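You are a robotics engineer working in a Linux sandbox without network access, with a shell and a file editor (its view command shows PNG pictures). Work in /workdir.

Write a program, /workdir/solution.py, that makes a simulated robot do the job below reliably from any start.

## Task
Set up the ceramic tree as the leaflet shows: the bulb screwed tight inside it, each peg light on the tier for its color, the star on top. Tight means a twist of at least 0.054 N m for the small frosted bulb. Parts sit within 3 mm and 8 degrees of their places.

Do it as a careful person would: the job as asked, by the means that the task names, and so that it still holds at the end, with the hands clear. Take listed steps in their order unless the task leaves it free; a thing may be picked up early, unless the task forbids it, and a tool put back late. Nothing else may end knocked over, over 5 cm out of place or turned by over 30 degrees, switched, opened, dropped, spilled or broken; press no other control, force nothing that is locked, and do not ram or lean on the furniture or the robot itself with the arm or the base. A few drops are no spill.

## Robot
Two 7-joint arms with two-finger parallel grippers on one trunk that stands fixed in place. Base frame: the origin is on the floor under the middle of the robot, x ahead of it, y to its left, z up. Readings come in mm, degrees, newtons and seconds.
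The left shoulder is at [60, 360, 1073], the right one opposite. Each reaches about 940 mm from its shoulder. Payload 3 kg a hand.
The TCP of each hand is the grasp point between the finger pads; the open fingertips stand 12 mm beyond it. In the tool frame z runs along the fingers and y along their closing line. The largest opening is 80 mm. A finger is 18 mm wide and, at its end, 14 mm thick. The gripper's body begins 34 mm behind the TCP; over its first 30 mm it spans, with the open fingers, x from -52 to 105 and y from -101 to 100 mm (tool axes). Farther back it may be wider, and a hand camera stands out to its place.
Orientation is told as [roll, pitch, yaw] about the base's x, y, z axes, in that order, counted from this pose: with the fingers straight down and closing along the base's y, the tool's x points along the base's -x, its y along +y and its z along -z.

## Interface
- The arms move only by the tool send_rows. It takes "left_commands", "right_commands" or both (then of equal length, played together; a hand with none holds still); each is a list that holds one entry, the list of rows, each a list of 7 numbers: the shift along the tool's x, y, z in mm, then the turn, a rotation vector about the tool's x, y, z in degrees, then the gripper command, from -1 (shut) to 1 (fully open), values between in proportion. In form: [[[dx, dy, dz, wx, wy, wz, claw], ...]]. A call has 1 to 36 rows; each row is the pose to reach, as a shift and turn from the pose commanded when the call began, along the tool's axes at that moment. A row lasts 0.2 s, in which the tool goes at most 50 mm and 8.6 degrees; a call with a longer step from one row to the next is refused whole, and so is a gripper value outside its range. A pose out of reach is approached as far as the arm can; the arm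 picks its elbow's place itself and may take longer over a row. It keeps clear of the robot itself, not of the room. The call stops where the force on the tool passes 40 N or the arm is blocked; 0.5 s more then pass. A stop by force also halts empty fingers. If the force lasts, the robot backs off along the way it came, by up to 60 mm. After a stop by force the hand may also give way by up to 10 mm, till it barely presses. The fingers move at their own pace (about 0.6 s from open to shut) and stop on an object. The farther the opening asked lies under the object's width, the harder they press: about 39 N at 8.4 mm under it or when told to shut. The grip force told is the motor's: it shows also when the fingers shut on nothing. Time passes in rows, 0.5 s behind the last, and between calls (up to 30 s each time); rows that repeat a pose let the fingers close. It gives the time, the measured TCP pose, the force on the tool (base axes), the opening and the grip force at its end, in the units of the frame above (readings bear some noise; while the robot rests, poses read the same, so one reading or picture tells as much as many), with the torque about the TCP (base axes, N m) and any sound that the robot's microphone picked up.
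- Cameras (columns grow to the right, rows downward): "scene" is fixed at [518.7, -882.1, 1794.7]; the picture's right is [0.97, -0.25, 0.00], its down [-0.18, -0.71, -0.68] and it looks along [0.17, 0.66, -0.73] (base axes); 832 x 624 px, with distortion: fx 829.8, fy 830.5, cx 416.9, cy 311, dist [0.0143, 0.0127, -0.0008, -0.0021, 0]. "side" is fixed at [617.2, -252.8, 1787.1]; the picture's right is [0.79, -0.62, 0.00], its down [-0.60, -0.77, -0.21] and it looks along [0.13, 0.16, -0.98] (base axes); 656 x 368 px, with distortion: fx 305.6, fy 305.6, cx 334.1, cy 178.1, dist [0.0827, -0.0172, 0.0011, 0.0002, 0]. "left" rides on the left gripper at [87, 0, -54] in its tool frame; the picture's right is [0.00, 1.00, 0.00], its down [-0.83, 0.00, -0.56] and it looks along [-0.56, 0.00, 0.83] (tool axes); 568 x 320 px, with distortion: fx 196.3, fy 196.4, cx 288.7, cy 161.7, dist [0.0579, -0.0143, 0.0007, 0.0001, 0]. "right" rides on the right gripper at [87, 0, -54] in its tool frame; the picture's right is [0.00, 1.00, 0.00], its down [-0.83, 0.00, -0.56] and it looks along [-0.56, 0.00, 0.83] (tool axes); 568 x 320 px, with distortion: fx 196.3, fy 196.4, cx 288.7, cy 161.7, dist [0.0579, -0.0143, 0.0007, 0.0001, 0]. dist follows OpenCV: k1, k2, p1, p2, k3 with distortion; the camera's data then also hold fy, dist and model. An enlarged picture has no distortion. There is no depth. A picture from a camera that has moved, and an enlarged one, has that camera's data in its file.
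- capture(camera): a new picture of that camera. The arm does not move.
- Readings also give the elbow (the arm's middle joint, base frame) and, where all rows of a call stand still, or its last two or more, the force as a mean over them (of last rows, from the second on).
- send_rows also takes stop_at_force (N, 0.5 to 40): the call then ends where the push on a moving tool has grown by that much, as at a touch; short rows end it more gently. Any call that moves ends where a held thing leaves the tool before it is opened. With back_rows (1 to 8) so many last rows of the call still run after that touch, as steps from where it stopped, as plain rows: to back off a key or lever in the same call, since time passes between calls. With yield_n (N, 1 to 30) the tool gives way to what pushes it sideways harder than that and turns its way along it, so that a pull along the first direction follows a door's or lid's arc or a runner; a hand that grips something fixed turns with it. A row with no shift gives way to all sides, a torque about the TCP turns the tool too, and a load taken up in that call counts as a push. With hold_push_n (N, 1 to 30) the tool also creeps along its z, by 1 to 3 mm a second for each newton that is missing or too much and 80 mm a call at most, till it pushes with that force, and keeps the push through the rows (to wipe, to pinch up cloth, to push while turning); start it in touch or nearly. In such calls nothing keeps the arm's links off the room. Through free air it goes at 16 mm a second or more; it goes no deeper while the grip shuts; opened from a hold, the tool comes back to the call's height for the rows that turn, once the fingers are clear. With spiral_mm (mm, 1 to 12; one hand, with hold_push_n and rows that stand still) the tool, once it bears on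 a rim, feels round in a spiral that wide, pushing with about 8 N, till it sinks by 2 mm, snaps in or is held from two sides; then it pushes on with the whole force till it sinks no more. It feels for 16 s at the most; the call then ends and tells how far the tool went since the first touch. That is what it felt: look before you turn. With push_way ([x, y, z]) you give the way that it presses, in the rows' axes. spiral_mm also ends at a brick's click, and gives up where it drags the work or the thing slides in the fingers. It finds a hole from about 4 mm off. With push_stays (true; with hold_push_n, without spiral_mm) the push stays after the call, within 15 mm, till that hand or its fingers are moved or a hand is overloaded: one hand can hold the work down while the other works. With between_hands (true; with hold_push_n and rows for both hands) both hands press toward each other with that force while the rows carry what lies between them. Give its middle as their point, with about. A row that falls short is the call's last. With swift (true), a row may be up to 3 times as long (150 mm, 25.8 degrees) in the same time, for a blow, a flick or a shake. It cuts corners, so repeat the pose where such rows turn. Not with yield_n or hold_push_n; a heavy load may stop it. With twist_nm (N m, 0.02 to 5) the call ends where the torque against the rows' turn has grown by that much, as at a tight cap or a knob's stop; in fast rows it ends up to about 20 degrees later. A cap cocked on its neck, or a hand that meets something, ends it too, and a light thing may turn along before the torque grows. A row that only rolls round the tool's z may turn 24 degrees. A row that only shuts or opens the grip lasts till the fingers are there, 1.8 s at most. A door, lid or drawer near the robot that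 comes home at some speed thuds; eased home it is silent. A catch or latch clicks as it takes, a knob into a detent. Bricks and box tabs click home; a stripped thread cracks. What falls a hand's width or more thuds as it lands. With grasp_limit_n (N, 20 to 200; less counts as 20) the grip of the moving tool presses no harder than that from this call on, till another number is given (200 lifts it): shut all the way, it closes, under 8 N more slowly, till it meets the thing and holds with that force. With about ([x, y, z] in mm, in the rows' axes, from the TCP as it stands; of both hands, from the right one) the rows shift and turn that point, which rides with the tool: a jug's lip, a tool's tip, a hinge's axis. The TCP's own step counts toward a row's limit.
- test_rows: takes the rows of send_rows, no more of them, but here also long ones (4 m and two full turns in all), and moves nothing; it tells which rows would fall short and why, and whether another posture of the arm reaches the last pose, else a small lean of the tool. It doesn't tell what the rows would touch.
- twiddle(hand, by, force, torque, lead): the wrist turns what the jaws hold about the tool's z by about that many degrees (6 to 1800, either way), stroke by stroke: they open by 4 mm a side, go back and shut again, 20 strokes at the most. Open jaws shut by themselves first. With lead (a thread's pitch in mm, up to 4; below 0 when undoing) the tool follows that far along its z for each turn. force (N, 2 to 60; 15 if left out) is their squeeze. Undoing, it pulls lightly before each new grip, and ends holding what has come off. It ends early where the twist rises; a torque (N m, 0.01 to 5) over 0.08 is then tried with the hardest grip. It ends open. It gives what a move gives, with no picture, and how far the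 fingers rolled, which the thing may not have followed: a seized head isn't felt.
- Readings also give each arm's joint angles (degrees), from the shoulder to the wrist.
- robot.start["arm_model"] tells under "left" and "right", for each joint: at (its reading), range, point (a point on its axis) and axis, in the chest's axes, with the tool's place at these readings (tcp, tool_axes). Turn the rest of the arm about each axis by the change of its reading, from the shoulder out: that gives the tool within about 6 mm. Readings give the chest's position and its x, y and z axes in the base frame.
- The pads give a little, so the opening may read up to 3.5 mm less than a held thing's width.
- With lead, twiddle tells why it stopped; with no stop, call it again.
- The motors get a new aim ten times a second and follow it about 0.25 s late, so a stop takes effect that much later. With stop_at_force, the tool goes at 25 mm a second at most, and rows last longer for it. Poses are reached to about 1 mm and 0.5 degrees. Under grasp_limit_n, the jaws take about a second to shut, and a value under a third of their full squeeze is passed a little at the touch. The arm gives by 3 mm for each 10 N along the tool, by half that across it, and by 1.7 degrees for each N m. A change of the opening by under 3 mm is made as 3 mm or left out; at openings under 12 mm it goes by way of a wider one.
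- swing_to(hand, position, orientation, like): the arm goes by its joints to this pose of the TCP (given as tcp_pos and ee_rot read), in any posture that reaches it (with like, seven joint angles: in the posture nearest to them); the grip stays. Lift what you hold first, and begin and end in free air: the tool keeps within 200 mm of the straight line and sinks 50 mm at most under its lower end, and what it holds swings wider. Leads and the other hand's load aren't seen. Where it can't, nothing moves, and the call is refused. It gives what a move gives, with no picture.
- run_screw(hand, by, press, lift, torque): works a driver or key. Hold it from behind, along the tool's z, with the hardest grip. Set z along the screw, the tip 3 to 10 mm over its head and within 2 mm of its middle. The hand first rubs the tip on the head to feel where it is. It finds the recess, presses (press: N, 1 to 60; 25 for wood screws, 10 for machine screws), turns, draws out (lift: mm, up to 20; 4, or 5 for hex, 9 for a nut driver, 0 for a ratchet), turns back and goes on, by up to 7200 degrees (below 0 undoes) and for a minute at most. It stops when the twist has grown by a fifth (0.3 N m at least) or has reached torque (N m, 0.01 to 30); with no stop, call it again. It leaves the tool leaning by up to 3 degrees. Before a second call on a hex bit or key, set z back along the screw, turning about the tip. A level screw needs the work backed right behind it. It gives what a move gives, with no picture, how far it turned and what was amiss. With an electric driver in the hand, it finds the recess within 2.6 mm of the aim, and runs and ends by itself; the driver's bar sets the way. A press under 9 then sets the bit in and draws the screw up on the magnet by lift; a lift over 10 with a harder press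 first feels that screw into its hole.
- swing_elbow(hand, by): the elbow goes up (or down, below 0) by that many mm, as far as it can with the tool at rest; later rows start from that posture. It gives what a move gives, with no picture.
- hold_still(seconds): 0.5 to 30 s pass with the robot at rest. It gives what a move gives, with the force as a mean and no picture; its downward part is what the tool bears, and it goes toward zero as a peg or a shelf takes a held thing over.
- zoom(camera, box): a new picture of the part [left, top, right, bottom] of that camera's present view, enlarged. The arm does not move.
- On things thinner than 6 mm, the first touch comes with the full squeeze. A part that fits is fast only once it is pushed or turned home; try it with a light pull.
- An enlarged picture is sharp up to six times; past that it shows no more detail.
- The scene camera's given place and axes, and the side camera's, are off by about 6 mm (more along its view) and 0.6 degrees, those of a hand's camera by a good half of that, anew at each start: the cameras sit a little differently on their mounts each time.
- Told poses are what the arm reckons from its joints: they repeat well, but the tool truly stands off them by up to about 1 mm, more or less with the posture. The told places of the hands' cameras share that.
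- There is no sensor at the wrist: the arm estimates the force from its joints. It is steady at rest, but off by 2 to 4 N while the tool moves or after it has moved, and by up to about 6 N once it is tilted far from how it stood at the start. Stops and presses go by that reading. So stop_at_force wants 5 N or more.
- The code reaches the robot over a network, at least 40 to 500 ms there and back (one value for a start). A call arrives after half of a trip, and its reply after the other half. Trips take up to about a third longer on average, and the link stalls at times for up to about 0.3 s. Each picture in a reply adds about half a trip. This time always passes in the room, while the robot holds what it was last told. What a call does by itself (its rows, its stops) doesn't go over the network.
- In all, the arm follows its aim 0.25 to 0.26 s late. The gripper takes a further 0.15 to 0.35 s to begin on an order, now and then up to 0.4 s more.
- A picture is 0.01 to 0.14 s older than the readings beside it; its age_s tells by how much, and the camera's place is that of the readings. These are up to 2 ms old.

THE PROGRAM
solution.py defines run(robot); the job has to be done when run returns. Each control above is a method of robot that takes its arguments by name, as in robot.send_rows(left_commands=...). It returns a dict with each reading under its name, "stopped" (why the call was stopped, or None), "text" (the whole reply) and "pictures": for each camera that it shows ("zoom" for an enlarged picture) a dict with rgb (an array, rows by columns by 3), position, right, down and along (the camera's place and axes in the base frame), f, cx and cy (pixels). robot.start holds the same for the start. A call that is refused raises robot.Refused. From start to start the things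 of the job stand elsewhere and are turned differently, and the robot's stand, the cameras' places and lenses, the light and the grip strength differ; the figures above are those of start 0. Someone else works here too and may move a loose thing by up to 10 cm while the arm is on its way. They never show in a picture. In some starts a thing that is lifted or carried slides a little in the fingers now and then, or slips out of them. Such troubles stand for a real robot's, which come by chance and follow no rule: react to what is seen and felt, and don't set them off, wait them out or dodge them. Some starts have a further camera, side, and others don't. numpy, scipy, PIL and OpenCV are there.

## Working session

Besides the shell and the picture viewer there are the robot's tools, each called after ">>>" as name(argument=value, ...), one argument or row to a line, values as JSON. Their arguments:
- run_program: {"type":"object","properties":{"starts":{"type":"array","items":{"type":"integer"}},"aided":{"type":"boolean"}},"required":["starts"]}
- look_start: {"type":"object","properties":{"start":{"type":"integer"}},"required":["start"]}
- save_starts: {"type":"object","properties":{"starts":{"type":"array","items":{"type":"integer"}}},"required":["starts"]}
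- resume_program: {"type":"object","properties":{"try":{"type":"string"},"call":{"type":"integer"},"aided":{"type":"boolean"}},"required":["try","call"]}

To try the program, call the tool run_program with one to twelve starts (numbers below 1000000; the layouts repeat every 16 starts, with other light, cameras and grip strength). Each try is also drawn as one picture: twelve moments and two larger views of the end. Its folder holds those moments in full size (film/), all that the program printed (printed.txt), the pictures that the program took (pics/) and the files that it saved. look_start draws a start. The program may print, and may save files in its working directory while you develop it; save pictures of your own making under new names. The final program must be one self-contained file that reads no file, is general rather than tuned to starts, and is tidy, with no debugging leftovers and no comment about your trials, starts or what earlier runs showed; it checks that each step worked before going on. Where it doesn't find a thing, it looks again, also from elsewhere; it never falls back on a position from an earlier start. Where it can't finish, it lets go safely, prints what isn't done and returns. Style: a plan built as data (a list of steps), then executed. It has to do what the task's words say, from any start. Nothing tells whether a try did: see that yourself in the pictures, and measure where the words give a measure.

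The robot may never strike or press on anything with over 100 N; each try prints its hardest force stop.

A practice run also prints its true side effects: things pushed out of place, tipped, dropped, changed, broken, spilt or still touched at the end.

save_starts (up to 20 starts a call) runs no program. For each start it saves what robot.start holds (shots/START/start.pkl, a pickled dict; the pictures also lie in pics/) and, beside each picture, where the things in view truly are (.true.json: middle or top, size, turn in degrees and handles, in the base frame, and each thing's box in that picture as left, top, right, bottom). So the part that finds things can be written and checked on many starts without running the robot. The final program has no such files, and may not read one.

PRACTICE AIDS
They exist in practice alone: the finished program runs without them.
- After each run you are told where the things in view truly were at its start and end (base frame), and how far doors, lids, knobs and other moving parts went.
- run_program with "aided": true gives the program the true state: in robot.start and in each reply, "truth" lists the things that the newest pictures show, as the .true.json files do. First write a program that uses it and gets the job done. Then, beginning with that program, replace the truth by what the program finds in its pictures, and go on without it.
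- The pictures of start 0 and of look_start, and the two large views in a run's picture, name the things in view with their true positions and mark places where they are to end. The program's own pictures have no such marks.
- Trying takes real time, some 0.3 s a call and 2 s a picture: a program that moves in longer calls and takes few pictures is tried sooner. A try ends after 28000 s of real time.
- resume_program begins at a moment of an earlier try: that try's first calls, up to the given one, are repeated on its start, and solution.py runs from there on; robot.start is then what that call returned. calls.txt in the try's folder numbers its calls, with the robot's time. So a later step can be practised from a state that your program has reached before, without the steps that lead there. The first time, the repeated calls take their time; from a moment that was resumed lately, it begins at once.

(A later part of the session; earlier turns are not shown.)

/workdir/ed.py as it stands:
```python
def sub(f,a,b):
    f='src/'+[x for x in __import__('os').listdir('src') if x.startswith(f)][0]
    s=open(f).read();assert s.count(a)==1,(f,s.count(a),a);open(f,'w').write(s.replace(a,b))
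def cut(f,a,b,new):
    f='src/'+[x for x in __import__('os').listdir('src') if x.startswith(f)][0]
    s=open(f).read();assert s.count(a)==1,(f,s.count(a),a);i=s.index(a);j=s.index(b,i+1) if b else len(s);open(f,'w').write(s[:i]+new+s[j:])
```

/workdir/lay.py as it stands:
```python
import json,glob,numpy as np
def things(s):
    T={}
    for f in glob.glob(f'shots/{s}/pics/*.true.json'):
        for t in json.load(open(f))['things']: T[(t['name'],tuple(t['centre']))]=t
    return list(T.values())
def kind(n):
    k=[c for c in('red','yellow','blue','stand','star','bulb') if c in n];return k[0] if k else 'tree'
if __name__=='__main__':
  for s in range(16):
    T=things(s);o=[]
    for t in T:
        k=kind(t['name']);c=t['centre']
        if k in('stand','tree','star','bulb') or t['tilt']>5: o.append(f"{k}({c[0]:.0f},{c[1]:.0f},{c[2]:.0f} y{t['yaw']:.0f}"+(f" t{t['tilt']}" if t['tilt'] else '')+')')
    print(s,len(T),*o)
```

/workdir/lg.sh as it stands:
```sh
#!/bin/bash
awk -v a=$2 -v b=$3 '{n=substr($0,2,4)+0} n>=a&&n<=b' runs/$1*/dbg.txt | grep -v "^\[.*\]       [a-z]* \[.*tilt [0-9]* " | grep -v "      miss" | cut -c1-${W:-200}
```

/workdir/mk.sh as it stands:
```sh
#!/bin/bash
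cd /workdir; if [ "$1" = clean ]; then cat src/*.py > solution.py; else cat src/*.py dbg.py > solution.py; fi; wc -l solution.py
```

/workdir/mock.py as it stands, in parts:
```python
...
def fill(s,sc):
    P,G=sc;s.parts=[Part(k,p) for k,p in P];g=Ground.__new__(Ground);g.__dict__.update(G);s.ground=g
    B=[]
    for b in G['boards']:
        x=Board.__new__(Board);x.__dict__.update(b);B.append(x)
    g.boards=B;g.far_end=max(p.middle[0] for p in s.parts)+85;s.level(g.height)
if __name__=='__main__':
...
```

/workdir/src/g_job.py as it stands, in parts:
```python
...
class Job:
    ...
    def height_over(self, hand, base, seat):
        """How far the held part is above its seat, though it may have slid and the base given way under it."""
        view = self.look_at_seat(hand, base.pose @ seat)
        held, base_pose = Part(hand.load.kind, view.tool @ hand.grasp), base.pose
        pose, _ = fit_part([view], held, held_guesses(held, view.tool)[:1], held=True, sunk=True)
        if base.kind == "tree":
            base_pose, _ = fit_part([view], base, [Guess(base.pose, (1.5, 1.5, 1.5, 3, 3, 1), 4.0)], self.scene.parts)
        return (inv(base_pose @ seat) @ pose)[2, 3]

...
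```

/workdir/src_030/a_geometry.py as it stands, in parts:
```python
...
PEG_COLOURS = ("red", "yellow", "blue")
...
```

```bash
cd /workdir; cp -r src src_032; for s in 3023 3033 3029 3012 3024; do echo == $s; grep -E "TROUBLE" runs/030_start$s/dbg.txt | cut -c1-200; done; n=$(grep "MOVE.*star" runs/030_start3023/dbg.txt | head -1 | cut -c2-5); W=260 ./lg.sh 030_start3023 $n $((n+45)) | sed 's/J \[.*E \[[^]]*\]//'
```

```text
== 3023
[ 578 1036.0] TROUBLE run:2240 | <lambda>:2218 | mount:2117 | <genexpr>:2117 | transfer:2002 | place:2010 | insert:1946 the star part does not go into its hole
== 3033
[ 217  493.8] TROUBLE run:2240 | <lambda>:2218 | mount:2117 | <genexpr>:2117 | transfer:1998 | pick:2325 | reach_for:1878 | locate:1800 the red part is not where it was
[ 353  743.6] TROUBLE run:2240 | <lambda>:2218 | mount:2117 | <genexpr>:2117 | transfer:2002 | place:2010 | insert:1932 | hold_over:1907 there is no room to set the red part down as it is held
== 3029
[  36   84.4] TROUBLE run:2240 | bring_stand:2087 | free:2097 | <genexpr>:2097 | park:2022 | transfer:2000 | pick:1889 the fingers missed the bulb part
== 3012
[  88  215.8] TROUBLE run:2240 | bring_stand:2087 | transfer:2002 | place:2012 | set_down:1921 the stand part did not go all the way down
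== 3024
[  38   76.5] TROUBLE run:2240 | examine:1858 | locate:1800 the blue part is not where it was
[ 104  216.0] TROUBLE run:2240 | examine:1858 | locate:1800 the bulb part is not where it was
[ 541 1045.8] TROUBLE run:2240 | <lambda>:2218 | mount:2117 | <genexpr>:2117 | transfer:2000 | pick:1894 | move:2331 | move:1038 the blue part slipped out of the fingers
[ 521  965.3] MOVE left star seat up [619.6 191.7 802.2] [  0.    0.  -83.4] -> [ 730.1   42.1 1008.4] [  -0.     0.  -125.6] cost 0.33 skew 0.0 w 8
[ 522  969.5]      send_rows l [619.5 192.3 882.6] [ -0.2   0.  -83.3] w 23.8 F [0.2 1.4 0.4] Tz -0.03    
[ 523  969.5]   fit locate star [523] q 0.94 moved [ 1.3  0.2 -1.3] turn [0. 0. 0.] ERR [-0.1 -0.   0.4] tilt 0.0/0 yaw 96.6/-83.0
[ 524  971.4]      send_rows l [621.3 191.7 825.9] [ -0.1   0.  -83.3] w 23.8 F [-1.   1.3  0.2] Tz 0.22    
[ 525  971.4]   fit locate star [523, 525] q 0.87 moved [0.1 0.2 0.4] turn [ 0.   0.  -0.7] ERR [-0.   0.2  0.8] tilt 0.0/0 yaw 95.9/-83.0
[ 526  973.5]      send_rows l [621.2 192.3 800.8] [  0.2  -0.1 -83.8] w 23.8 F [ 1.7  0.3 -0.2] Tz 0.1    
[ 527  975.8]      send_rows l [621.1 192.3 800.9] [  0.2  -0.1 -83.8] w 7.7 F [ 1.6  0.  -0.4] Tz 0.05  {'grasp_limit_n': 20}  
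[ 528  978.2]      send_rows l [621.1 192.3 841.1] [  0.2  -0.1 -83.8] w 7.7 F [ 0.7  0.8 -1.2] Tz -0.16    
[ 529  982.9]      send_rows l [ 730.1   42.6 1085.4] [   0.2    0.  -125. ] w 7.7 F [ 0.6  0.8 -0.7] Tz 0.08    
[ 530  982.9]   fit check_load star [530] q 0.90 moved [ 0.1 -0.1 -0.6] turn [-0.3  0.1  0.2] ERR [ 0.  -0.5 -0.4] tilt 0.2/0 yaw 54.9/-125.0
[ 531  982.9]   fit locate tree [531] q 0.92 moved [-0.3 -1.2  0.9] turn [0.1 0.  0. ] ERR [ 0.7 -0.   1.1] tilt 0.2/0 yaw -125.6/-126.0
[ 532  985.3]      send_rows l [ 730.    41.1 1024.9] [   0.2    0.  -125.5] w 7.7 F [ 0.4 -0.1 -0.4] Tz 0.04    
[ 533  985.3]   fit check_load star [533] q 0.93 moved [ 0. -0. -0.] turn [-0.1 -0.   0.2] ERR [-0.  -0.   0.1] tilt 0.3/0 yaw 54.7/-125.0
[ 533  985.3]   fit locate tree [531, 533] q 0.93 moved [-0.1 -0.2 -0.8] turn [ 0.1 -0.  -0. ] ERR [ 0.6 -0.2  0.3] tilt 0.3/0 yaw -125.7/-126.0
[ 534  986.6]      send_rows l [ 729.8   40.3 1024. ] [   0.1    0.5 -126. ] w 7.7 F [0.2 0.3 0.2] Tz 0.09    
[ 535  988.6]      send_rows l [ 729.8   40.1 1014.5] [   0.1    0.5 -126. ] w 7.7 F [-0.2  0.1 -0.4] Tz 0.01    
[ 536  988.6]   fit height_over star [536] q 0.92 moved [-0.  0.  0.] turn [-0.1  0.1  0.1] ERR [-0.2  0.  -0.3] tilt 0.1/1 yaw 54.3/-126.0
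[ 536  988.6]   fit height_over tree [536] q 1.00 moved [ 2.7 -0.2 -4.3] turn [ 0.2 -1.8  0.1] ERR [ 2.7 -0.5 -3.9] tilt 1.9/0 yaw -125.5/-126.0
[ 536  988.6]    HEIGHT_OVER 9.963
[ 537  990.2]      send_rows l [ 730.    40.1 1024.1] [   0.1    0.5 -126. ] w 7.7 F [-0.1  0.3 -0.7] Tz -0.11    
[ 538  992.6]      send_rows l [ 729.7   40.6 1086.5] [   0.1    0.5 -125.5] w 7.7 F [ 0.9  1.4 -0.7] Tz 0.01    
[ 539  993.7]      send_rows l [ 729.8   40.6 1086.4] [   0.1    0.5 -126. ] w 7.7 F [ 1.2  1.3 -0.4] Tz 0.03    
[ 540  993.7]   fit check_load star [540] q 0.89 moved [-0.   0.  -0.4] turn [-0.7  0.6 -0.1] ERR [-0.3 -0.5 -0.8] tilt 0.7/1 yaw 54.1/-126.0
[ 541  993.7]   fit locate tree [541] q 0.89 moved [0.4 0.  0.4] turn [-0.1 -0.1  0. ] ERR [ 1.  -0.2  0.7] tilt 0.2/0 yaw -125.6/-126.0
[ 542  996.1]      send_rows l [ 730.2   41.1 1025. ] [   0.3    1.1 -125.5] w 7.7 F [0.6 0.1 0.4] Tz -0.12    
[ 543  996.1]   fit check_load star [543] q 0.91 moved [ 0.  -0.   0.4] turn [ 0.6 -0.6 -0.2] ERR [ 0.3  0.1 -0.8] tilt 0.8/1 yaw 54.4/-125.0
[ 543  996.1]   fit locate tree [541, 543] q 0.90 moved [-0.  -0.  -0.3] turn [ 0. -0.  0.] ERR [ 1.  -0.2  0.4] tilt 0.2/0 yaw -125.6/-126.0
[ 544  997.4]      send_rows l [ 730.4   41.9 1023.8] [  -0.1    0.5 -125.5] w 7.7 F [ 0.7  0.8 -0.2] Tz 0.08    
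[ 545  999.4]      send_rows l [ 730.8   42.  1014.4] [  -0.1    0.4 -125.5] w 7.7 F [ 0.   0.4 -0.7] Tz 0.03    
[ 546  999.4]   fit height_over star [546] q 0.98 moved [-0.  0. -0.] turn [0.1 0.  0.1] ERR [-0.2 -0.  -0.4] tilt 0.3/1 yaw 54.5/-125.0
[ 546  999.4]   fit height_over tree [546] q 0.92 moved [ 1.7  0.1 -4. ] turn [-0.2 -0.8  0.8] ERR [ 2.4 -1.1 -4.5] tilt 0.8/1 yaw -124.8/-126.0
[ 546  999.4]    HEIGHT_OVER 9.447
[ 547 1001.0]      send_rows l [ 730.9   41.9 1023.9] [  -0.1    0.5 -125.5] w 7.7 F [ 0.9  1.  -1. ] Tz 0.06    
[ 548 1003.4]      send_rows l [ 729.5   39.7 1086.8] [   0.     1.3 -125.9] w 7.7 F [-0.2  0.6 -0.6] Tz -0.06    
[ 549 1004.5]      send_rows l [ 729.8   40.3 1086.2] [   0.2    0.8 -125.4] w 7.7 F [ 0.2  0.4 -0.1] Tz -0.2    
[ 550 1004.5]   fit check_load star [550] q 0.88 moved [-0.  0.  0.] turn [0.2 0.  0.1] ERR [-0.2 -0.7 -0.6] tilt 0.6/1 yaw 54.6/-125.0
[ 551 1004.5]   fit locate tree [551] q 0.89 moved [0.1 0.2 0.4] turn [-0. -0. -0.] ERR [ 1.1 -0.1  0.9] tilt 0.2/0 yaw -125.6/-126.0
[ 552 1006.9]      send_rows l [ 730.5   41.3 1024.5] [   0.2    0.3 -125.9] w 7.7 F [ 0.9  0.8 -1. ] Tz 0.02    
[ 553 1006.9]   fit check_load star [553] q 0.89 moved [ 0. -0. -0.] turn [-0.2  0.   0.1] ERR [-0.5  0.2 -0.3] tilt 0.1/0 yaw 54.2/-126.0
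[ 553 1006.9]   fit locate tree [551, 553] q 0.90 moved [-0.  -0.  -0.1] turn [ 0. -0.  0.] ERR [ 1.1 -0.1  0.8] tilt 0.2/0 yaw -125.6/-126.0
[ 554 1008.2]      send_rows l [ 728.6   40.  1024.6] [   0.2    0.3 -125.9] w 7.7 F [ 0.7  1.1 -1. ] Tz -0.11    
[ 555 1010.2]      send_rows l [ 728.7   39.6 1014.2] [   0.2    0.4 -125.9] w 7.7 F [ 1.2  1.9 -0.8] Tz 0.01    
[ 556 1010.2]   fit height_over star [556] q 0.96 moved [ 0. -0.  0.] turn [-0.1  0.1 -0.2] ERR [-0.3 -0.5 -0.6] tilt 0.1/1 yaw 54.1/-126.0
[ 556 1010.2]   fit height_over tree [556] q 1.00 moved [ 2.7 -0.3 -3.8] turn [ 0.5 -2.5  0.1] ERR [ 3.  -0.5 -4. ] tilt 2.6/0 yaw -125.5/-126.0
[ 556 1010.2]    HEIGHT_OVER 8.806
[ 557 1012.1]      send_rows l [ 729.    39.1 1024.4] [   0.2    0.3 -125.9] w 7.7 F [ 0.7  1.  -0.6] Tz -0.06    
[ 558 1014.4]      send_rows l [ 729.4   40.2 1086.5] [   0.2    0.3 -125.9] w 7.7 F [ 0.3  0.7 -1.2] Tz 0.09    
[ 559 1015.6]      send_rows l [ 729.4   40.2 1086.4] [   0.2    0.3 -125.9] w 7.7 F [ 0.3  0.7 -1.1] Tz 0.09    
[ 560 1015.6]   fit check_load star [560] q 0.88 moved [-0.  0.  0.] turn [ 0.2 -0.1 -0.2] ERR [-0.6 -0.9 -0.4] tilt 0.2/0 yaw 54.1/-126.0
[ 561 1015.6]   fit locate tree [561] q 0.89 moved [-0.3 -0.1  0.1] turn [ 0.   0.1 -0. ] ERR [ 0.8 -0.2  0.9] tilt 0.2/0 yaw -125.7/-126.0
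[ 562 1018.1]      send_rows l [ 729.7   40.8 1024.5] [   0.1    0.3 -125.4] w 7.7 F [-0.1  1.  -0.4] Tz 0.02    
[ 563 1018.1]   fit check_load star [563] q 0.94 moved [ 0.  -0.  -0.1] turn [-0.1 -0.   0.2] ERR [-0.3 -0.3 -0.3] tilt 0.1/0 yaw 54.8/-125.0
[ 563 1018.1]   fit locate tree [561, 563] q 0.91 moved [-0.1 -0.1 -0.4] turn [ 0. -0. -0.] ERR [ 0.8 -0.3  0.5] tilt 0.2/0 yaw -125.7/-126.0
[ 564 1019.4]      send_rows l [ 731.6   43.3 1023.9] [   0.1    0.3 -125.9] w 7.7 F [-0.5  0.6 -1. ] Tz 0.03    
[ 565 1021.4]      send_rows l [ 731.8   43.1 1020. ] [   0.3    0.4 -125.9] w 7.7 F [-2.   1.1  6.5] Tz 0.01    
[ 566 1021.4]   fit height_over star [566] q 0.94 moved [-0.   0.   0.1] turn [-0.4  0.3  0. ] ERR [-0.2 -0.   0.3] tilt 0.3/1 yaw 54.3/-126.0
[ 566 1021.4]   fit height_over tree [566] q 0.80 moved [ 2.4 -0.  -4.3] turn [ 0.6 -1.8  0.7] ERR [ 2.6 -0.5 -3.8] tilt 1.9/0 yaw -124.9/-126.0
[ 566 1021.4]    HEIGHT_OVER 15.298
```

```bash
cd /workdir; cat > /tmp/x.py <<'E'
from ed import *
sub('g','''        if base.kind == "tree":
            base_pose, _''','''        if held.kind in PEG_COLOURS:
            base_pose, _''')
sub('g','''"""How far the held part is above its seat, though it may have slid and the base given way under it."""''','''"""How far the held part is above its seat, though it may have slid, and a peg may have tipped the tree."""''')
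E
PYTHONPATH=. python3 /tmp/x.py; W=260 ./lg.sh 030_start3033 205 219 | sed 's/J \[.*E \[[^]]*\]//';  W=260 ./lg.sh 030_start3033 300 400 | sed 's/J \[.*E \[[^]]*\]//' | grep -v "^.\{14\}      [a-z]* \[" | awk 'NR<=75'
```

```text
[ 205  477.2]   fit locate tree [205] q 0.96 moved [ 0.2  2.2 -1.6] turn [-0.1 -0.1  0.2] ERR [-1.8  2.2  0.6] tilt 0.0/0 yaw 60.3/60.0
[ 206  479.9]      send_rows r [616.6 -92.6 853. ] [  0.5 -26.2  85.3] w 11.5 F [ 1.3 -3.1  0.5] Tz 0.18    
[ 207  479.9]   fit check_load red [207] q 0.78 moved [ 0.   0.6 -0. ] turn [ 0.4 -0.   0.1] ERR [0.2 2.2 0.1] tilt 0.4/0
[ 207  479.9]   fit locate tree [205, 207] q 0.89 moved [ 0.   0.2 -0. ] turn [ 0.1 -0.  -0. ] ERR [-1.7  2.4  0.6] tilt 0.1/0 yaw 60.3/60.0
[ 208  481.4]      send_rows r [616.6 -92.7 853. ] [  0.5 -26.2  85.3] w 11.5 F [ 1.2 -3.3  0.4] Tz 0.17    
[ 209  483.4]      send_rows r [616.8 -92.8 843.8] [  0.3 -25.9  85.5] w 11.2 F [1.6 1.7 1.2] Tz 0.25    
[ 210  483.4]   fit height_over red [210] q 0.69 moved [ 0.  -0.3 -0.2] turn [ 0.  -0.4 -0. ] ERR [-0.6  1.7 -0.3] tilt 0.4/1
[ 210  483.4]   fit height_over tree [210] q 0.80 moved [-0.1 -0.  -0.2] turn [ 0.  -0.1 -0.2] ERR [-1.8  2.3  0.5] tilt 0.1/0 yaw 60.1/60.0
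[ 210  483.4]    HEIGHT_OVER 5.966
[ 211  485.1]      send_rows r [616.3 -92.7 839.8] [  0.2 -25.8  85.5] w 11.2 F [ 1.3 -0.2  1.4] Tz 0.16    
[ 212  486.9]      send_rows r [616.1 -93.2 839.5] [  0.2 -25.8  85.5] w 23.2 F [-0.3 -1.7  0.1] Tz 0.12    
[ 213  488.9]      send_rows r [ 613.9 -117.6  889.3] [  0.2 -25.8  85.5] w 23.2 F [ 0.3 -1.1 -0.6] Tz 0.03    
[ 214  488.9]   fit sits_well red [214] q 1.00 moved [-0.7 -0.9  0.9] turn [ 1.8 -0.   1.6] ERR [-0.3  1.   1.8] tilt 1.9/0
[ 215  488.9] MOVE right red seat up [ 736.  -202.   783.4] [  0. -26.   0.] -> [548.5 -17.1 838.2] [  0.1 -26.   -0.7] cost 0.56 skew 0.0 w 11.6
[ 216  493.8]      send_rows r [ 700.6 -201.5  855.5] [  0.  -26.2   0.2] w 23.2 F [-1.1 -1.6  0.4] Tz 0.06    
[ 217  493.8]   fit locate red [217] q 0.00 moved [0. 0. 0.] turn [0. 0. 0.] ERR [ 37.  -32.   20.2] tilt 0.0/93
[ 217  493.8] TROUBLE run:2240 | <lambda>:2218 | mount:2117 | <genexpr>:2117 | transfer:1998 | pick:2325 | reach_for:1878 | locate:1800 the red part is not where it was
[ 218  495.3]      send_rows r [ 700.7 -201.6  855.6] [  0.  -26.2   0.2] w 23.2 F [-1.1 -1.5  0.5] Tz 0.05    
[ 219  497.1]      send_rows r [ 685.6 -202.   886.9] [  0.  -26.2   0.2] w 23.2 F [-0.7 -0.4  0.3] Tz -0.07    
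[ 300  641.3]   fit check_load red [300] q 0.82 moved [ 0.9 -1.2  0.7] turn [0.9 0.6 0.1] ERR [-1.4  1.4 -0.4] tilt 1.0/1
[ 300  641.3]   fit locate tree [297, 300] q 0.82 moved [ 0.1 -0.1 -0.1] turn [ 0. -0.  0.] ERR [-1.7  0.9 -0. ] tilt 0.1/0 yaw 60.3/60.0
[ 301  642.7]      send_rows r [595.8  68.6 844.4] [  1.2 -45.9 -52.6] w 11.2 F [-1.5 -0.9  0.8] Tz 0.1    
[ 302  644.7]      send_rows r [595.5  69.  836.9] [  1.2 -45.8 -52.7] w 11.5 F [-1.5  0.1  1.1] Tz 0.12    
[ 303  644.7]   fit height_over red [303] q 0.66 moved [ 0.8 -0.8  0.5] turn [ 0.3 -0.3  0.1] ERR [-0.9  0.6  0.5] tilt 0.6/2
[ 303  644.7]   fit height_over tree [303] q 1.00 moved [ 0.3 -0.2  0.2] turn [-0.1  0.1 -0.2] ERR [-1.3  0.7  0.2] tilt 0.0/0 yaw 60.0/60.0
[ 303  644.7]    HEIGHT_OVER 6.912
[ 304  646.5]      send_rows r [594.9  68.9 832.8] [  1.4 -45.9 -52.7] w 11.5 F [-0.9 -0.3  3.4] Tz 0.1    
[ 305  648.3]      send_rows r [595.   68.7 831.5] [  1.4 -45.9 -52.7] w 23.2 F [-1.3 -2.6  0.6] Tz 0.14    
[ 306  650.3]      send_rows r [570.4  98.6 869.5] [  1.4 -45.9 -52.7] w 23.2 F [-0.3 -1.5  0.5] Tz 0.02    
[ 307  650.3]   fit sits_well red [307] q 0.91 moved [-0.1 -0.   0.1] turn [ 1.6 -0.   0.1] ERR [-0.8  0.2  0.5] tilt 1.7/0
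[ 308  650.3] MOVE right red park lying [ 704.2 -169.   765.9] [ 0. 20. -1.] -> [ 618.9 -458.9  766. ] [  0.   22.4 -45. ] cost 3.02 skew 0 w 11.6
[ 309  659.7]      send_rows r [ 731.  -169.6  840.4] [ 0.  20.1 -1.1] w 23.2 F [-0.6 -1.2  0.7] Tz 0.34    
[ 310  659.7]   fit locate red [310] q 0.91 moved [ 0.1 -0.1  0. ] turn [-0.  -0.  -0.5] ERR [-0.1  0.9  0.4] tilt 92.4/93
[ 311  661.6]      send_rows r [ 712.8 -169.   789.1] [ 0.  20.1 -1.5] w 23.2 F [-0.5 -2.   0. ] Tz 0.15    
[ 312  661.6]   fit locate red [310, 312] q 0.89 moved [-0.2  0.   0. ] turn [0.  0.  0.1] ERR [-0.3  0.9  0.4] tilt 92.4/93
[ 313  666.6]      send_rows r [ 704.2 -169.2  766.5] [ 0.  20.1 -1.5] w 23.2 F [ 0.3 -1.5 -1.1] Tz 0.17    
[ 314  668.6]      send_rows r [ 704.2 -169.2  766.5] [ 0.  20.1 -1.5] w 11.2 F [ 0.3 -1.5 -0.7] Tz 0.17  {'grasp_limit_n': 20}  
[ 315  671.0]      send_rows r [ 703.9 -169.   812.8] [ 0.  20.1 -1.5] w 11.2 F [ 0.  -1.6  0.4] Tz -0.06    
[ 316  675.2]      send_rows r [ 630.  -470.5  838.5] [ -0.1  22.1 -45. ] w 11.2 F [-0.4 -1.   1.7] Tz 0.04    
[ 317  677.4]      send_rows r [ 618.4 -458.4  778.2] [  0.   22.4 -45. ] w 11.2 F [ 0.9 -1.4  0. ] Tz 0.12    
[ 318  679.8]      send_rows r [ 619.1 -458.9  766.4] [  0.   22.4 -45. ] w 11.2 F [ 1.3 -1.   3.6] Tz 0.13    
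[ 319  681.6]      send_rows r [ 619.2 -459.1  765.7] [  0.   22.4 -45. ] w 21.1 F [ 0.8 -1.6  0.8] Tz 0.06    
[ 320  683.6]      send_rows r [ 634.2 -474.1  816.5] [  0.   22.4 -45. ] w 21.1 F [ 0.2 -0.8 -0.4] Tz 0.15    
[ 321  688.1]      send_rows r [ 595.8 -474.   831.9] [  0.  -19.9  30. ] w 21.1 F [ 0.1 -1.1  0.8] Tz -0.01    
[ 323  692.6]      send_rows r [ 633.7 -483.8  832. ] [ -0.1 -20.1 120.1] w 21.1 F [-0.6 -2.2 -0.8] Tz 0.01    
[ 324  692.6]   fit locate red [322, 324] q 0.87 moved [-0.1  0.1  0.3] turn [-2.  -2.   0.1] ERR [-0.5  1.4  0.7] tilt 92.8/93
[ 325  692.6] MOVE right tree seat up [633.2 -10.2 980.5] [ -0.1  -0.  120.3] -> [633.4 -10.  980.5] [ 0.   0.  29.8] cost 0.20 skew 0.0 w 18
[ 326  697.8]      send_rows r [ 633.5  -10.8 1060.9] [ -0.1   0.  120.2] w 36.0 F [-0.5 -2.5 -0.5] Tz 0.12    
[ 327  697.8]   fit locate tree [327] q 0.98 moved [-0.7  0.9  0.3] turn [-0.1  0.1 -0.4] ERR [-2.3  1.9  0.3] tilt 0.0/0 yaw 59.9/60.0
[ 328  699.7]      send_rows r [ 632.8   -9.5 1006.2] [  0.    0.  119.8] w 36.0 F [ 0.  -2.1 -0.3] Tz 0.08    
[ 329  699.7]   fit locate tree [327, 329] q 0.98 moved [-0.   0.1 -0.2] turn [-0. -0. -0.] ERR [-2.4  2.   0.1] tilt 0.0/0 yaw 59.9/60.0
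[ 330  702.0]      send_rows r [632.6  -8.7 980.6] [  0.    0.  119.8] w 36.0 F [-0.3 -0.7  1.1] Tz 0.11    
[ 331  704.2]      send_rows r [632.5  -8.7 980.7] [  0.    0.  119.8] w 17.1 F [-0.9 -0.7  1.5] Tz 0.11  {'grasp_limit_n': 200}  
[ 332  705.4]      send_rows r [632.6  -9.  984.1] [  0.    0.  119.8] w 17.1 F [ 0.  -1.2 -4.2] Tz 0.03    
[ 333  709.8]      send_rows r [633.3  -9.1 984. ] [ 0.1 -0.1 29.7] w 16.4 F [-0.1 -0.9 -5.5] Tz 0.1    
[ 334  709.8]   fit check_load tree [334] q 1.00 moved [ 0.3  0.3 -0.5] turn [ 0.2 -0.2 -7. ] ERR [ 0.2  2.3 -0.1] tilt 0.4/0 yaw -37.2/-37.0
[ 335  711.4]      send_rows r [633.2  -8.8 985.4] [-0.2  0.1 36.8] w 16.4 F [ 0.  -0.9 -5. ] Tz -0.02    
[ 336  713.0]      send_rows r [633.6  -8.8 981.4] [-0.1  0.1 36.7] w 16.4 F [ 0.5 -1.9 -0.5] Tz 0.12    
[ 337  714.8]      send_rows r [633.6  -8.8 981.4] [-0.1  0.1 36.7] w 35.6 F [ 0.5 -1.5  0.5] Tz 0.17    
[ 338  716.8]      send_rows r [ 633.8   -9.1 1036.8] [-0.1  0.1 36.7] w 35.6 F [-0.3 -0.3  0.5] Tz -0.04    
[ 339  716.8]   fit sits_well tree [339] q 0.99 moved [ 0.9 -0.2 -0. ] turn [ 0.1  0.  -0.2] ERR [0.5 1.7 0.1] tilt 0.1/0 yaw -30.4/-30.0
[ 339  716.8]   fit locate tree [339] q 0.99 moved [ 0.9 -0.2 -0. ] turn [ 0.1  0.  -0.2] ERR [0.5 1.7 0.1] tilt 0.1/0 yaw -30.4/-30.0
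[ 340  716.8] MOVE right red seat lying [ 618.1 -458.2  766.4] [  0.   32.8 135.1] -> [689.8 -76.5 831.9] [ -0.  -60.1 116.6] cost 3.95 skew 0.0 w 11.6
[ 341  722.2]      send_rows r [ 587.9 -427.8  834. ] [ -0.3  32.8 135. ] w 23.6 F [-1.  -1.4  0.4] Tz 0.07    
[ 342  722.2]   fit locate red [342] q 0.93 moved [-0.2 -0.   0. ] turn [ 0.   0.  -0.1] ERR [-0.7  1.4  0.7] tilt 92.8/93
[ 343  724.2]      send_rows r [ 607.9 -449.   787.4] [ -0.2  32.8 135. ] w 23.6 F [-1.3 -1.7  0. ] Tz 0.06    
[ 344  724.2]   fit locate red [342, 344] q 0.90 moved [0.1 0.  0. ] turn [-0.  -0.   0.1] ERR [-0.6  1.4  0.7] tilt 92.8/93
[ 345  729.2]      send_rows r [ 617.7 -458.4  767.1] [ -0.2  32.8 135. ] w 23.6 F [-0.3 -1.4  1.2] Tz 0.23    
[ 346  731.2]      send_rows r [ 618.5 -458.3  767. ] [ -0.2  32.8 135. ] w 11.2 F [-0.7 -1.1  0.2] Tz -0.04  {'grasp_limit_n': 20}  
[ 347  733.6]      send_rows r [ 619.4 -458.4  813.1] [ -0.2  32.8 135. ] w 11.2 F [-1.2 -1.2 -1.1] Tz -0.04    
[ 348  738.4]      send_rows r [ 706.9 -109.4  902.8] [  0.2 -59.7 116.3] w 11.2 F [-0.6 -3.1 -0.3] Tz 0.09    
[ 349  738.4]   fit check_load red [349] q 0.84 moved [ 0.2  0.3 -2.3] turn [-16.   -8.5   0.1] ERR [-0.9  1.1  0.4] tilt 18.4/18
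[ 351  741.1]      send_rows r [ 707.4 -109.1  902.3] [  0.3 -25.8 116.2] w 11.2 F [-0.3 -2.   0.4] Tz 0.11    
[ 353  743.6]      send_rows r [ 707.3 -109.3  902.1] [  0.7 -59.7 116. ] w 11.2 F [-0.9 -2.6 -0.7] Tz 0.09    
[ 353  743.6]   fit locate tree [352] q 0.84 moved [-0.3  0.2  0.6] turn [-0.1 -0.   0. ] ERR [0.2 1.9 0.6] tilt 0.0/0 yaw -30.4/-30.0
[ 353  743.6] TROUBLE run:2240 | <lambda>:2218 | mount:2117 | <genexpr>:2117 | transfer:2002 | place:2010 | insert:1932 | hold_over:1907 there is no room to set the red part down as it is held
[ 354  745.0]      send_rows r [ 707.3 -109.3  902.1] [  0.7 -59.7 116. ] w 11.2 F [-1.  -2.7 -0.8] Tz 0.07    
[ 355  749.6]      send_rows r [ 599.6 -438.   812.3] [ -0.1  32.6 105. ] w 11.2 F [-1.2 -1.4 -0.1] Tz 0.12    
[ 356  750.8]      send_rows r [ 599.7 -438.   812.3] [ -0.1  32.6 105. ] w 11.2 F [-1.3 -1.6  0.1] Tz 0.13    
[ 357  756.0]      send_rows r [ 600.  -437.2  768. ] [ -0.1  32.5 105. ] w 11.2 F [-2.9 -2.3  4.2] Tz 0.05  {'stop_at_force': 7}  
[ 358  758.2]   WORLD red peg light [ 601. -442.  758.] -> [ 605. -445.  756.] tcp dist 15
[ 358  758.2]      send_rows r [ 600.  -437.   768.1] [ -0.1  32.6 105. ] w 24.2 F [-2.2 -2.2  0.6] Tz 0.05    
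[ 359  760.0]      send_rows r [ 594.7 -418.9  796.5] [ -0.1  32.6 105. ] w 24.2 F [-0.1 -1.5  0.2] Tz -0.17    
[ 360  765.2]      send_rows r [ 489.5 -449.7 1102.2] [ 0.  -0.2  0. ] w 24.2 F [-0.2 -2.1  0.5] Tz 0.1    
[ 361  766.9]      swing_to r [ 490.1 -450.4 1103.1] [-0.  -0.2  0.1] w 24.2 F [ 0.2 -2.7  1.6] Tz 0.22  {'hand': 'right', 'position': [490.0, -450.1, 1103.0], 'orientation': [0, 0, 0], 'like': [-6.2, -20.2, -5
[ 362  769.1]      send_rows l [ 599.8  329.2 1100.2] [0.1 0.  0.1] w 35.6 F [0.7 0.3 2. ] Tz 0.16    
[ 364  771.9]      send_rows l [ 600.3  109.5 1099.9] [0.1 0.  0.1] w 35.6 F [0.2 0.2 0.2] Tz 0.01    
[ 366  774.2]      send_rows l [ 730.   200.1 1079.3] [-0.1 12.2  0. ] w 35.6 F [-0.1 -1.6  2.7] Tz -0.02    
[ 368  777.8]      send_rows l [ 490.3  450.  1103.7] [ 0.3  0.2 -0. ] w 35.6 F [-0.1 -1.5  0.7] Tz 0.14    
[ 369  780.0]      send_rows r [ 600.3 -329.5 1099.4] [0.  0.3 0.1] w 24.2 F [ 0.  -2.8  1.2] Tz 0.16    
[ 371  782.7]      send_rows r [ 600.8 -110.  1099.4] [0.  0.2 0.1] w 24.2 F [-0.6 -2.2  1.3] Tz 0.02    
[ 373  785.1]      send_rows r [ 730.  -200.1 1079.3] [-0.1 12.1 -0.3] w 24.2 F [-0.1 -0.5  0.1] Tz 0.08    
[ 374  785.1] IDENTIFY True 16 table 750.5001479045461 3s
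[ 375  791.5]      send_rows r [ 580.7 -457.8  831.5] [  0.  -20.   29.7] w 24.2 F [ 0.1 -1.7  0.6] Tz 0.04    
```

```bash
cd /workdir; W=300 ./lg.sh 030_start3029 22 40 | sed 's/J \[.*E \[[^]]*\]//'; W=300 ./lg.sh 030_start3029 54 66 | sed 's/J \[.*E \[[^]]*\]//';  W=260 ./lg.sh 030_start3012 76 92 | sed 's/J \[.*E \[[^]]*\]//'
```

```text
[  22   42.6]      send_rows r [ 730.4 -199.8 1081. ] [ 0.  11.8  0.1] w 50.0 F [-2.1 -0.4 -2.1] Tz -0.04    
[  23   42.6] IDENTIFY True 16 table 748.1210904206496 10s
[  23   42.6]       boards [(array([780.2, 370.8]), 4, array([145.9, 110.8])), (array([ 750.1, -122.7]), 180, array([110.,  85.]))]
[  24   52.0]      send_rows r [ 489.8 -450.8 1103.3] [-0.1  0.1 -0.2] w 50.0 F [ 0.1 -0.4 -3.2] Tz -0.06    
[  25   56.3]      send_rows l [743.1 222.9 834.4] [ -0.1 -20.   30.2] w 50.0 F [0.8 1.1 3. ] Tz 0.2    
[  27   63.0]      send_rows l [766.8 235.9 839.3] [  0.   0. -60.] w 50.0 F [0.9 0.2 1.4] Tz 0.16    
[  28   63.0]   fit locate bulb [26, 28] q 0.82 moved [-1.1  1.6  2.5] turn [-1.   1.  -0.9] ERR [-0.1  1.1  0.6] tilt 89.6/90
[  29   63.0] MOVE left bulb park lying [765.8 237.9 766.7] [  0.  -20.   75.2] -> [600.  200.  764.2] [ -0.  -20.4  15. ] cost 5.75 skew -30 w 22
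[  30   73.6]      send_rows l [759.1 211.8 842. ] [  0.1 -19.7  75. ] w 44.1 F [2.1 1.4 0.8] Tz 0.28    
[  31   73.6]   fit locate bulb [31] q 0.90 moved [1.  0.7 0. ] turn [0.  0.  0.1] ERR [0.9 1.8 0.6] tilt 89.6/90
[  32   76.3]      send_rows l [764.7 230.4 790.5] [ -0.2 -19.9  75.6] w 44.1 F [0.6 0.9 1.8] Tz 0.16    
[  33   76.3]   fit locate bulb [31, 33] q 0.82 moved [-0.1 -0.1  0. ] turn [-0.  0. -0.] ERR [0.9 1.7 0.6] tilt 89.6/90
[  34   81.9]      send_rows l [766.7 238.1 768.2] [  0.  -20.   75.6] w 44.1 F [1.7 2.  4.5] Tz 0.29    
[  35   83.2]      send_rows l [766.5 237.9 768. ] [  0.1 -20.   75. ] w 44.1 F [ 1.2 -0.3  4.4] Tz 0.32    
[  36   84.4]      send_rows l [766.8 238.4 768.1] [  0.3 -20.1  75. ] w 39.0 F [ 2.3 -0.1  0.3] Tz 0.32  {'grasp_limit_n': 20} stopped in row 1 (left hand): the force on the tool passed its limit at 40 N (the readings are from after the stop); the c
[  36   84.4] TROUBLE run:2240 | bring_stand:2087 | free:2097 | <genexpr>:2097 | park:2022 | transfer:2000 | pick:1889 the fingers missed the bulb part
[  37   86.1]      send_rows l [766.8 238.4 768.4] [  0.3 -20.1  75.1] w 45.0 F [2.1 0.  0.3] Tz 0.33    
[  38   88.2]      send_rows l [763.6 226.6 801. ] [  0.3 -20.1  75.1] w 45.0 F [ 0.4 -0.1 -0.5] Tz 0.17    
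[  39   92.6]      send_rows l [ 599.3  328.8 1100.1] [-0.1  0.2  0.1] w 45.0 F [ 2.9  1.5 -0.6] Tz 0.18    
[  55  131.2]      send_rows l [766.9 236.7 839.1] [ -0.    0.1 -60.2] w 45.0 F [1.6 1.6 0.2] Tz 0.15    
[  56  131.2]   fit locate bulb [54, 56] q 0.83 moved [-1.3  1.5  2.6] turn [ 0.2 -0.2 -0.3] ERR [-0.2  1.1  0.7] tilt 89.6/90
[  57  131.2] MOVE left bulb park lying [765.7 237.9 767.1] [  -0.    40.  -104.7] -> [600.  200.  764.5] [ 0.  40.4 75. ] cost 5.79 skew -30 w 22
[  58  137.7]      send_rows l [752.6 188.2 828.5] [  -0.2   40.1 -104.8] w 45.0 F [1.3 0.  0.4] Tz 0.4    
[  59  137.7]   fit locate bulb [59] q 0.96 moved [ 0.1 -0.1  0. ] turn [0.  0.  0.2] ERR [-0.1  1.   0.7] tilt 89.6/90
[  60  140.4]      send_rows l [761.6 222.6 785.6] [  -0.2   40.1 -104.8] w 45.0 F [1.  1.2 1.2] Tz 0.43    
[  61  140.4]   fit locate bulb [59, 61] q 0.94 moved [0.1 0.3 0. ] turn [0. 0. 0.] ERR [0.1 1.3 0.7] tilt 89.6/90
[  62  146.1]      send_rows l [766.2 237.6 767. ] [  -0.2   40.1 -104.8] w 45.0 F [ 0.  -0.9  0.9] Tz 0.32    
[  63  149.0]      send_rows l [766.  237.7 767.8] [  -0.1   40.1 -104.9] w 23.9 F [-1.3 -2.2  0.4] Tz 0.16  {'grasp_limit_n': 20}  
[  64  151.7]      send_rows l [765.9 237.9 813.8] [  -0.1   40.1 -104.8] w 23.9 F [1.9 0.4 0.7] Tz 0.34    
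[  65  159.4]      send_rows l [615.7 227.6 893.6] [-0.1 40.2 64.5] w 23.9 F [ 2.9  1.9 -2. ] Tz 0.06    
[  66  162.3]      send_rows l [607.1 226.4 836.1] [-0.1 40.3 74.9] w 23.9 F [ 1.7  1.6 -2.1] Tz -0.01    
[  76  187.0]   fit locate red [76] q 0.62 moved [ 0.6 -1.1  1.1] turn [0. 0. 0.] ERR [ 0.5 -0.1  2. ] tilt 0.0/0
[  76  187.0]   fit locate red [76] q 0.62 moved [ 0.6 -1.2  2.1] turn [  0.   0. -60.] ERR [ 0.5 -0.2  2.9] tilt 0.0/0
[  77  187.0] MOVE right stand park up [859.6 -18.3 800.6] [ -0.  -38.   38.5] -> [669.9  20.  800.6] [  0. -38.  90.] cost 0.90 skew 0.0 w 22
[  78  195.3]      send_rows r [821.8 -48.8 863.4] [ -0.1 -37.9  38.8] w 34.0 F [ 0.1 -1.2 -0.3] Tz 0.22    
[  79  195.3]   fit locate stand [79] q 0.91 moved [ 0.7  1.3 -1.8] turn [ 0.  0. -0.] ERR [ 1.3  1.  -1.4] tilt 0.0/0 yaw 8.5/38.0
[  80  198.1]      send_rows r [847.9 -26.6 818. ] [ -0.1 -37.9  38.8] w 34.0 F [-1.  -1.3 -0.5] Tz 0.05    
[  81  198.1]   fit locate stand [79, 81] q 0.79 moved [-0.3 -0.2  0.3] turn [0. 0. 0.] ERR [ 1.   0.8 -1.1] tilt 0.0/0 yaw 8.5/38.0
[  82  201.0]      send_rows r [860.1 -17.9 799.4] [ -0.1 -37.9  38.7] w 34.0 F [-1.8 -1.5  1.6] Tz 0.09    
[  83  203.0]      send_rows r [860.  -17.7 799.5] [ -0.1 -38.   38.2] w 21.8 F [-1.4 -1.4  0.8] Tz 0.02  {'grasp_limit_n': 200}  
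[  84  204.8]      send_rows r [860.4 -18.1 811.2] [ -0.1 -37.9  38.2] w 21.8 F [-0.5 -1.1 -5.4] Tz 0.17    
[  85  211.0]   SLIDE stand tool axes [ 4.  -0.1  5.7] base [ 0.1  0.4 -7. ] tilt 0
[  85  211.0]      send_rows r [671.   19.2 811.2] [ -0.3 -38.1  89.8] w 21.8 F [-1.2  0.4 -2.2] Tz 0.08    
[  86  211.0]   fit check_load stand [86] q 0.39 moved [-0.1 -4.5 -6.6] turn [ 1.1 -0.1  0.5] ERR [-0.4 -2.6 -0. ] tilt 1.2/0 yaw 60.5/90.0
[  87  213.1]      send_rows r [671.   19.2 811.3] [ -0.3 -38.1  89.8] w 21.8 F [-1.2  0.4 -2.2] Tz 0.06    
[  88  215.8]      send_rows r [670.7  19.5 806.2] [ -0.2 -38.3  89.7] w 21.8 F [-5.5 -1.2 12.9] Tz 0.1    
[  88  215.8] TROUBLE run:2240 | bring_stand:2087 | transfer:2002 | place:2012 | set_down:1921 the stand part did not go all the way down
[  89  217.5]      send_rows r [670.5  19.6 811.6] [ -0.3 -38.1  89.8] w 21.8 F [-0.2  0.1 -4.2] Tz 0.02    
[  90  223.8]      send_rows r [860.3 -17.6 811.8] [ -0.1 -37.8  38.1] w 21.8 F [-3.1 -0.4 -3.1] Tz -0.04    
[  91  225.2]      send_rows r [860.3 -17.6 811.8] [ -0.1 -37.8  38.1] w 21.8 F [-3.  -0.3 -3.2] Tz -0.04    
[  92  227.3]      send_rows r [860.1 -17.6 806.1] [ -0.1 -37.8  38.1] w 21.8 F [-3.2  0.2 -1.7] Tz 0.21  {'stop_at_force': 7} stopped in row 6 (right hand): the force on the tool changed by as much as was aske
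```

```bash
cd /workdir; sed -i 's/g.boards=B;g.far_end=/g.boards=B;g.far_end=/' mock.py; (OMP_NUM_THREADS=1 python3 mock.py 0,1,2,3,4,5,6,7 > /tmp/m1.txt 2>&1 &) ; OMP_NUM_THREADS=1 python3 mock.py 8,9,10,11,12,13,14,15 > /tmp/m2.txt 2>&1; sleep 20; cat /tmp/m1.txt /tmp/m2.txt | cut -c1-400
```

```text
The tree is set up.
0 OK site [669.9  50.  750.9] t20 calls 319 rows 3187 Rblue~0.2 Lbulb~2.9 Lstan~0.9 Lbulb>1.2 Rred~5.0 Ltree>0.0 Rred>1.2 Rred>0.3 Rred>0.6 Rtree>0.4 Rred>0.3 Rred>3.4 Ryell>0.4 Lyell>0.4 Ltree>0.3 Ryell>1.2 Ryell>1.2 Rblue>1.3 Rblue>1.3 Rblue~3.0 Rtree>0.2 Rblue>2.5 Lstar>0.0
The tree is set up.
1 OK site [640.  20. 752.] t6 calls 286 rows 2695 Rred~0.4 Rblue~0.6 Rstan~0.2 Lbulb>2.6 Ltree>0.0 Rred>0.3 Lred>0.4 Rred>1.2 Rred>0.6 Rtree>0.2 Rred>0.3 Lyell>0.4 Ryell>1.1 Ryell>1.2 Rtree>0.2 Ryell>0.4 Rblue>0.6 Rblue>1.0 Ltree>0.3 Rblue>2.1 Lstar>0.1
The tree is set up.
2 OK site [750.1  90.  750.3] t8 calls 293 rows 2767 Rbulb~2.8 Ryell~2.2 Lstan~1.1 Lbulb>2.3 Ltree>0.0 Rred>0.8 Rred>0.5 Lred>1.9 Ltree>0.3 Rred>0.3 Rred>0.4 Ryell>1.0 Lyell>0.3 Ryell>1.3 Ltree>0.2 Ryell>2.1 Rblue>0.6 Lblue>0.5 Ltree>0.2 Rblue>1.4 Lstar>0.4
The tree is set up.
3 OK site [700.1 110.  751.5] t16 calls 289 rows 2707 Ryell~0.1 Rbulb~5.2 Lstan~0.4 Rbulb>1.6 Ltree>0.0 Rred>0.4 Rred>1.1 Rred>0.8 Lred>0.7 Ltree>0.2 Rred>0.3 Ryell>0.5 Ryell>0.3 Lyell>1.9 Ltree>0.1 Lyell>1.6 Rblue>0.7 Lblue>0.7 Ltree>0.1 Rblue>1.2 Lstar>0.1
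The tree is set up.
4 OK site [669.9  20.  750.4] t8 calls 302 rows 3000 Lbulb~2.9 Rred~0.8 Rred~5.3 Rstan~0.9 Lbulb>1.7 Ltree>0.0 Rred>0.7 Rred>0.5 Rred>0.7 Ltree>0.4 Rred>0.3 Rred>0.5 Ryell>0.9 Ryell>1.4 Ryell>1.8 Ltree>0.2 Ryell>0.3 Lblue>0.6 Rblue>0.5 Ltree>0.2 Rblue>1.3 Lstar>0.0
The tree is set up.
5 OK site [769.9 110.  751.5] t18 calls 300 rows 2923 Rred~3.4 Rred~2.2 Lbulb~5.9 Lstan~0.2 Rbulb>1.4 Ltree>0.2 Rred>0.4 Lred>1.3 Lred>0.4 Ltree>0.9 Rred>0.3 Rred>0.4 Ryell>0.6 Lyell>1.8 Lyell>1.9 Ltree>0.6 Ryell>0.3 Lblue>0.7 Rblue>2.6 Ltree>0.5 Lblue>1.5 Lstar>0.4
The tree is set up.
6 OK site [740.   30.  749.5] t7 calls 291 rows 2716 Rblue~0.1 Lbulb~2.8 Lstan~0.7 Lbulb>1.4 Ltree>0.3 Rred>0.6 Lred>0.4 Rred>1.3 Ltree>0.9 Lred>0.6 Rred>0.3 Ryell>0.4 Ryell>0.3 Ltree>1.0 Ryell>1.1 Ryell>1.3 Rblue>0.7 Ltree>1.3 Rblue>1.3 Rblue>1.0 Lstar>0.3
The tree is set up.
7 OK site [729.9  80.  750.4] t5 calls 268 rows 2463 Lbulb~2.1 Lstan~0.4 Lbulb>1.2 Ltree>0.0 Rred>0.6 Rred>0.5 Lred>1.2 Lred>1.1 Ltree>0.1 Rred>0.3 Lyell>0.4 Ryell>1.1 Ryell>1.3 Ltree>0.2 Ryell>0.5 Lblue>0.7 Rblue>1.4 Lblue>1.5 Lstar>0.2
The tree is set up.
8 OK site [710.    0.  748.6] t8 calls 287 rows 2675 Lred~0.3 Rblue~0.0 Rbulb~4.1 Rstan~0.9 Rbulb>1.9 Ltree>0.0 Rred>1.0 Rred>0.6 Lred>0.6 Lred>0.7 Rtree>0.2 Rred>1.2 Ryell>1.1 Ryell>1.6 Ryell>1.1 Lyell>0.9 Rblue>0.6 Lblue>0.6 Rtree>0.1 Rblue>1.5 Lstar>0.4
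The tree is set up.
9 OK site [629.8 -10.  749.1] t12 calls 315 rows 3025 Ryell~0.2 Lbulb~1.9 Rblue~0.1 Rred~0.4 Rred~2.2 Rstan~0.6 Lbulb>1.4 Ltree>0.0 Rred>0.3 Lred>0.5 Rred>1.3 Rred>2.3 Rtree>0.3 Rred>3.1 Ryell>0.3 Ryell>0.9 Rtree>0.3 Ryell>1.1 Ryell>1.2 Rblue>0.6 Lblue>0.5 Rblue>2.0 Lstar>0.2
The tree is set up.
10 OK site [720.1  80.  749. ] t7 calls 299 rows 2765 Ryell~0.4 Rblue~0.3 Lbulb~2.4 Lstan~0.2 Lbulb>1.7 Ltree>0.0 Rred>0.6 Rred>0.5 Lred>0.3 Lred>2.7 Ltree>0.1 Rred>1.1 Ryell>0.5 Ryell>1.3 Lyell>1.3 Ltree>0.1 Ryell>0.3 Rblue>0.7 Rblue>2.0 Ltree>0.4 Rblue>0.5 Lstar>0.2
The tree is set up.
11 OK site [770.   90.  751.4] t6 calls 275 rows 2545 Lbulb~2.1 Lstan~0.5 Rbulb>2.4 Ltree>0.4 Rred>1.2 Rred>0.6 Lred>0.4 Ltree>1.1 Rred>1.0 Rred>0.4 Ryell>0.8 Ryell>1.5 Lyell>2.8 Ltree>1.1 Ryell>0.3 Rblue>1.0 Ltree>1.3 Rblue>1.3 Rblue>2.1 Lstar>0.9
The tree is set up.
12 OK site [770.   80.  750.5] t5 calls 265 rows 2483 Lstan~0.3 Lbulb>1.9 Ltree>0.5 Rred>0.7 Lred>0.5 Rred>1.1 Lred>1.8 Ltree>1.2 Rred>0.3 Lyell>0.9 Ryell>1.1 Lyell>0.3 Ltree>1.2 Ryell>1.2 Rblue>0.6 Lblue>0.7 Ltree>1.1 Rblue>1.4 Lstar>0.4
The tree is set up.
13 OK site [770.1  80.  750.4] t7 calls 289 rows 2680 Ryell~0.1 Lbulb~2.9 Lstan~0.4 Rbulb>1.9 Ltree>0.5 Rred>0.5 Rred>0.5 Lred>1.5 Ltree>1.3 Rred>0.3 Rred>0.5 Ryell>0.7 Lyell>0.5 Ryell>1.9 Ltree>1.1 Lyell>3.2 Lblue>0.7 Rblue>0.7 Ltree>1.3 Rblue>1.5 Lstar>0.4
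The tree is set up.
14 OK site [739.8  60.  749.7] t7 calls 308 rows 2926 Rred~0.2 Lred~0.1 Ryell~0.1 Rred~3.1 Lyell~0.7 Lstan~0.7 Lbulb>2.9 Ltree>0.0 Rred>1.9 Rred>0.4 Lred>0.3 Lred>2.0 Ltree>0.2 Rred>0.3 Ryell>1.1 Ryell>1.4 Lyell>0.4 Ltree>0.3 Lyell>0.3 Rblue>0.7 Lblue>1.2 Rblue>2.3 Rstar>0.3
The tree is set up.
15 OK site [730.1  40.  751.3] t29 calls 334 rows 3091 Lred~0.4 Ryell~0.0 Rred~4.1 Lbulb~6.2 Lstan~1.2 Lbulb>1.9 Ltree>0.0 Rred>0.4 Rred>0.4 Lred>0.5 Ltree>0.4 Rred>1.0 Ltree>0.1 Rred>3.0 Ryell>0.3 Ryell>1.3 Ltree>0.5 Ryell>1.0 Rblue~0.4 Ryell>0.6 Rblue>0.7 Rblue>2.6 Ltree>0.3 Rblue>1.2 Lstar>0.3
```

```bash
cd /workdir; ./mk.sh
```

```text
2414 solution.py
```

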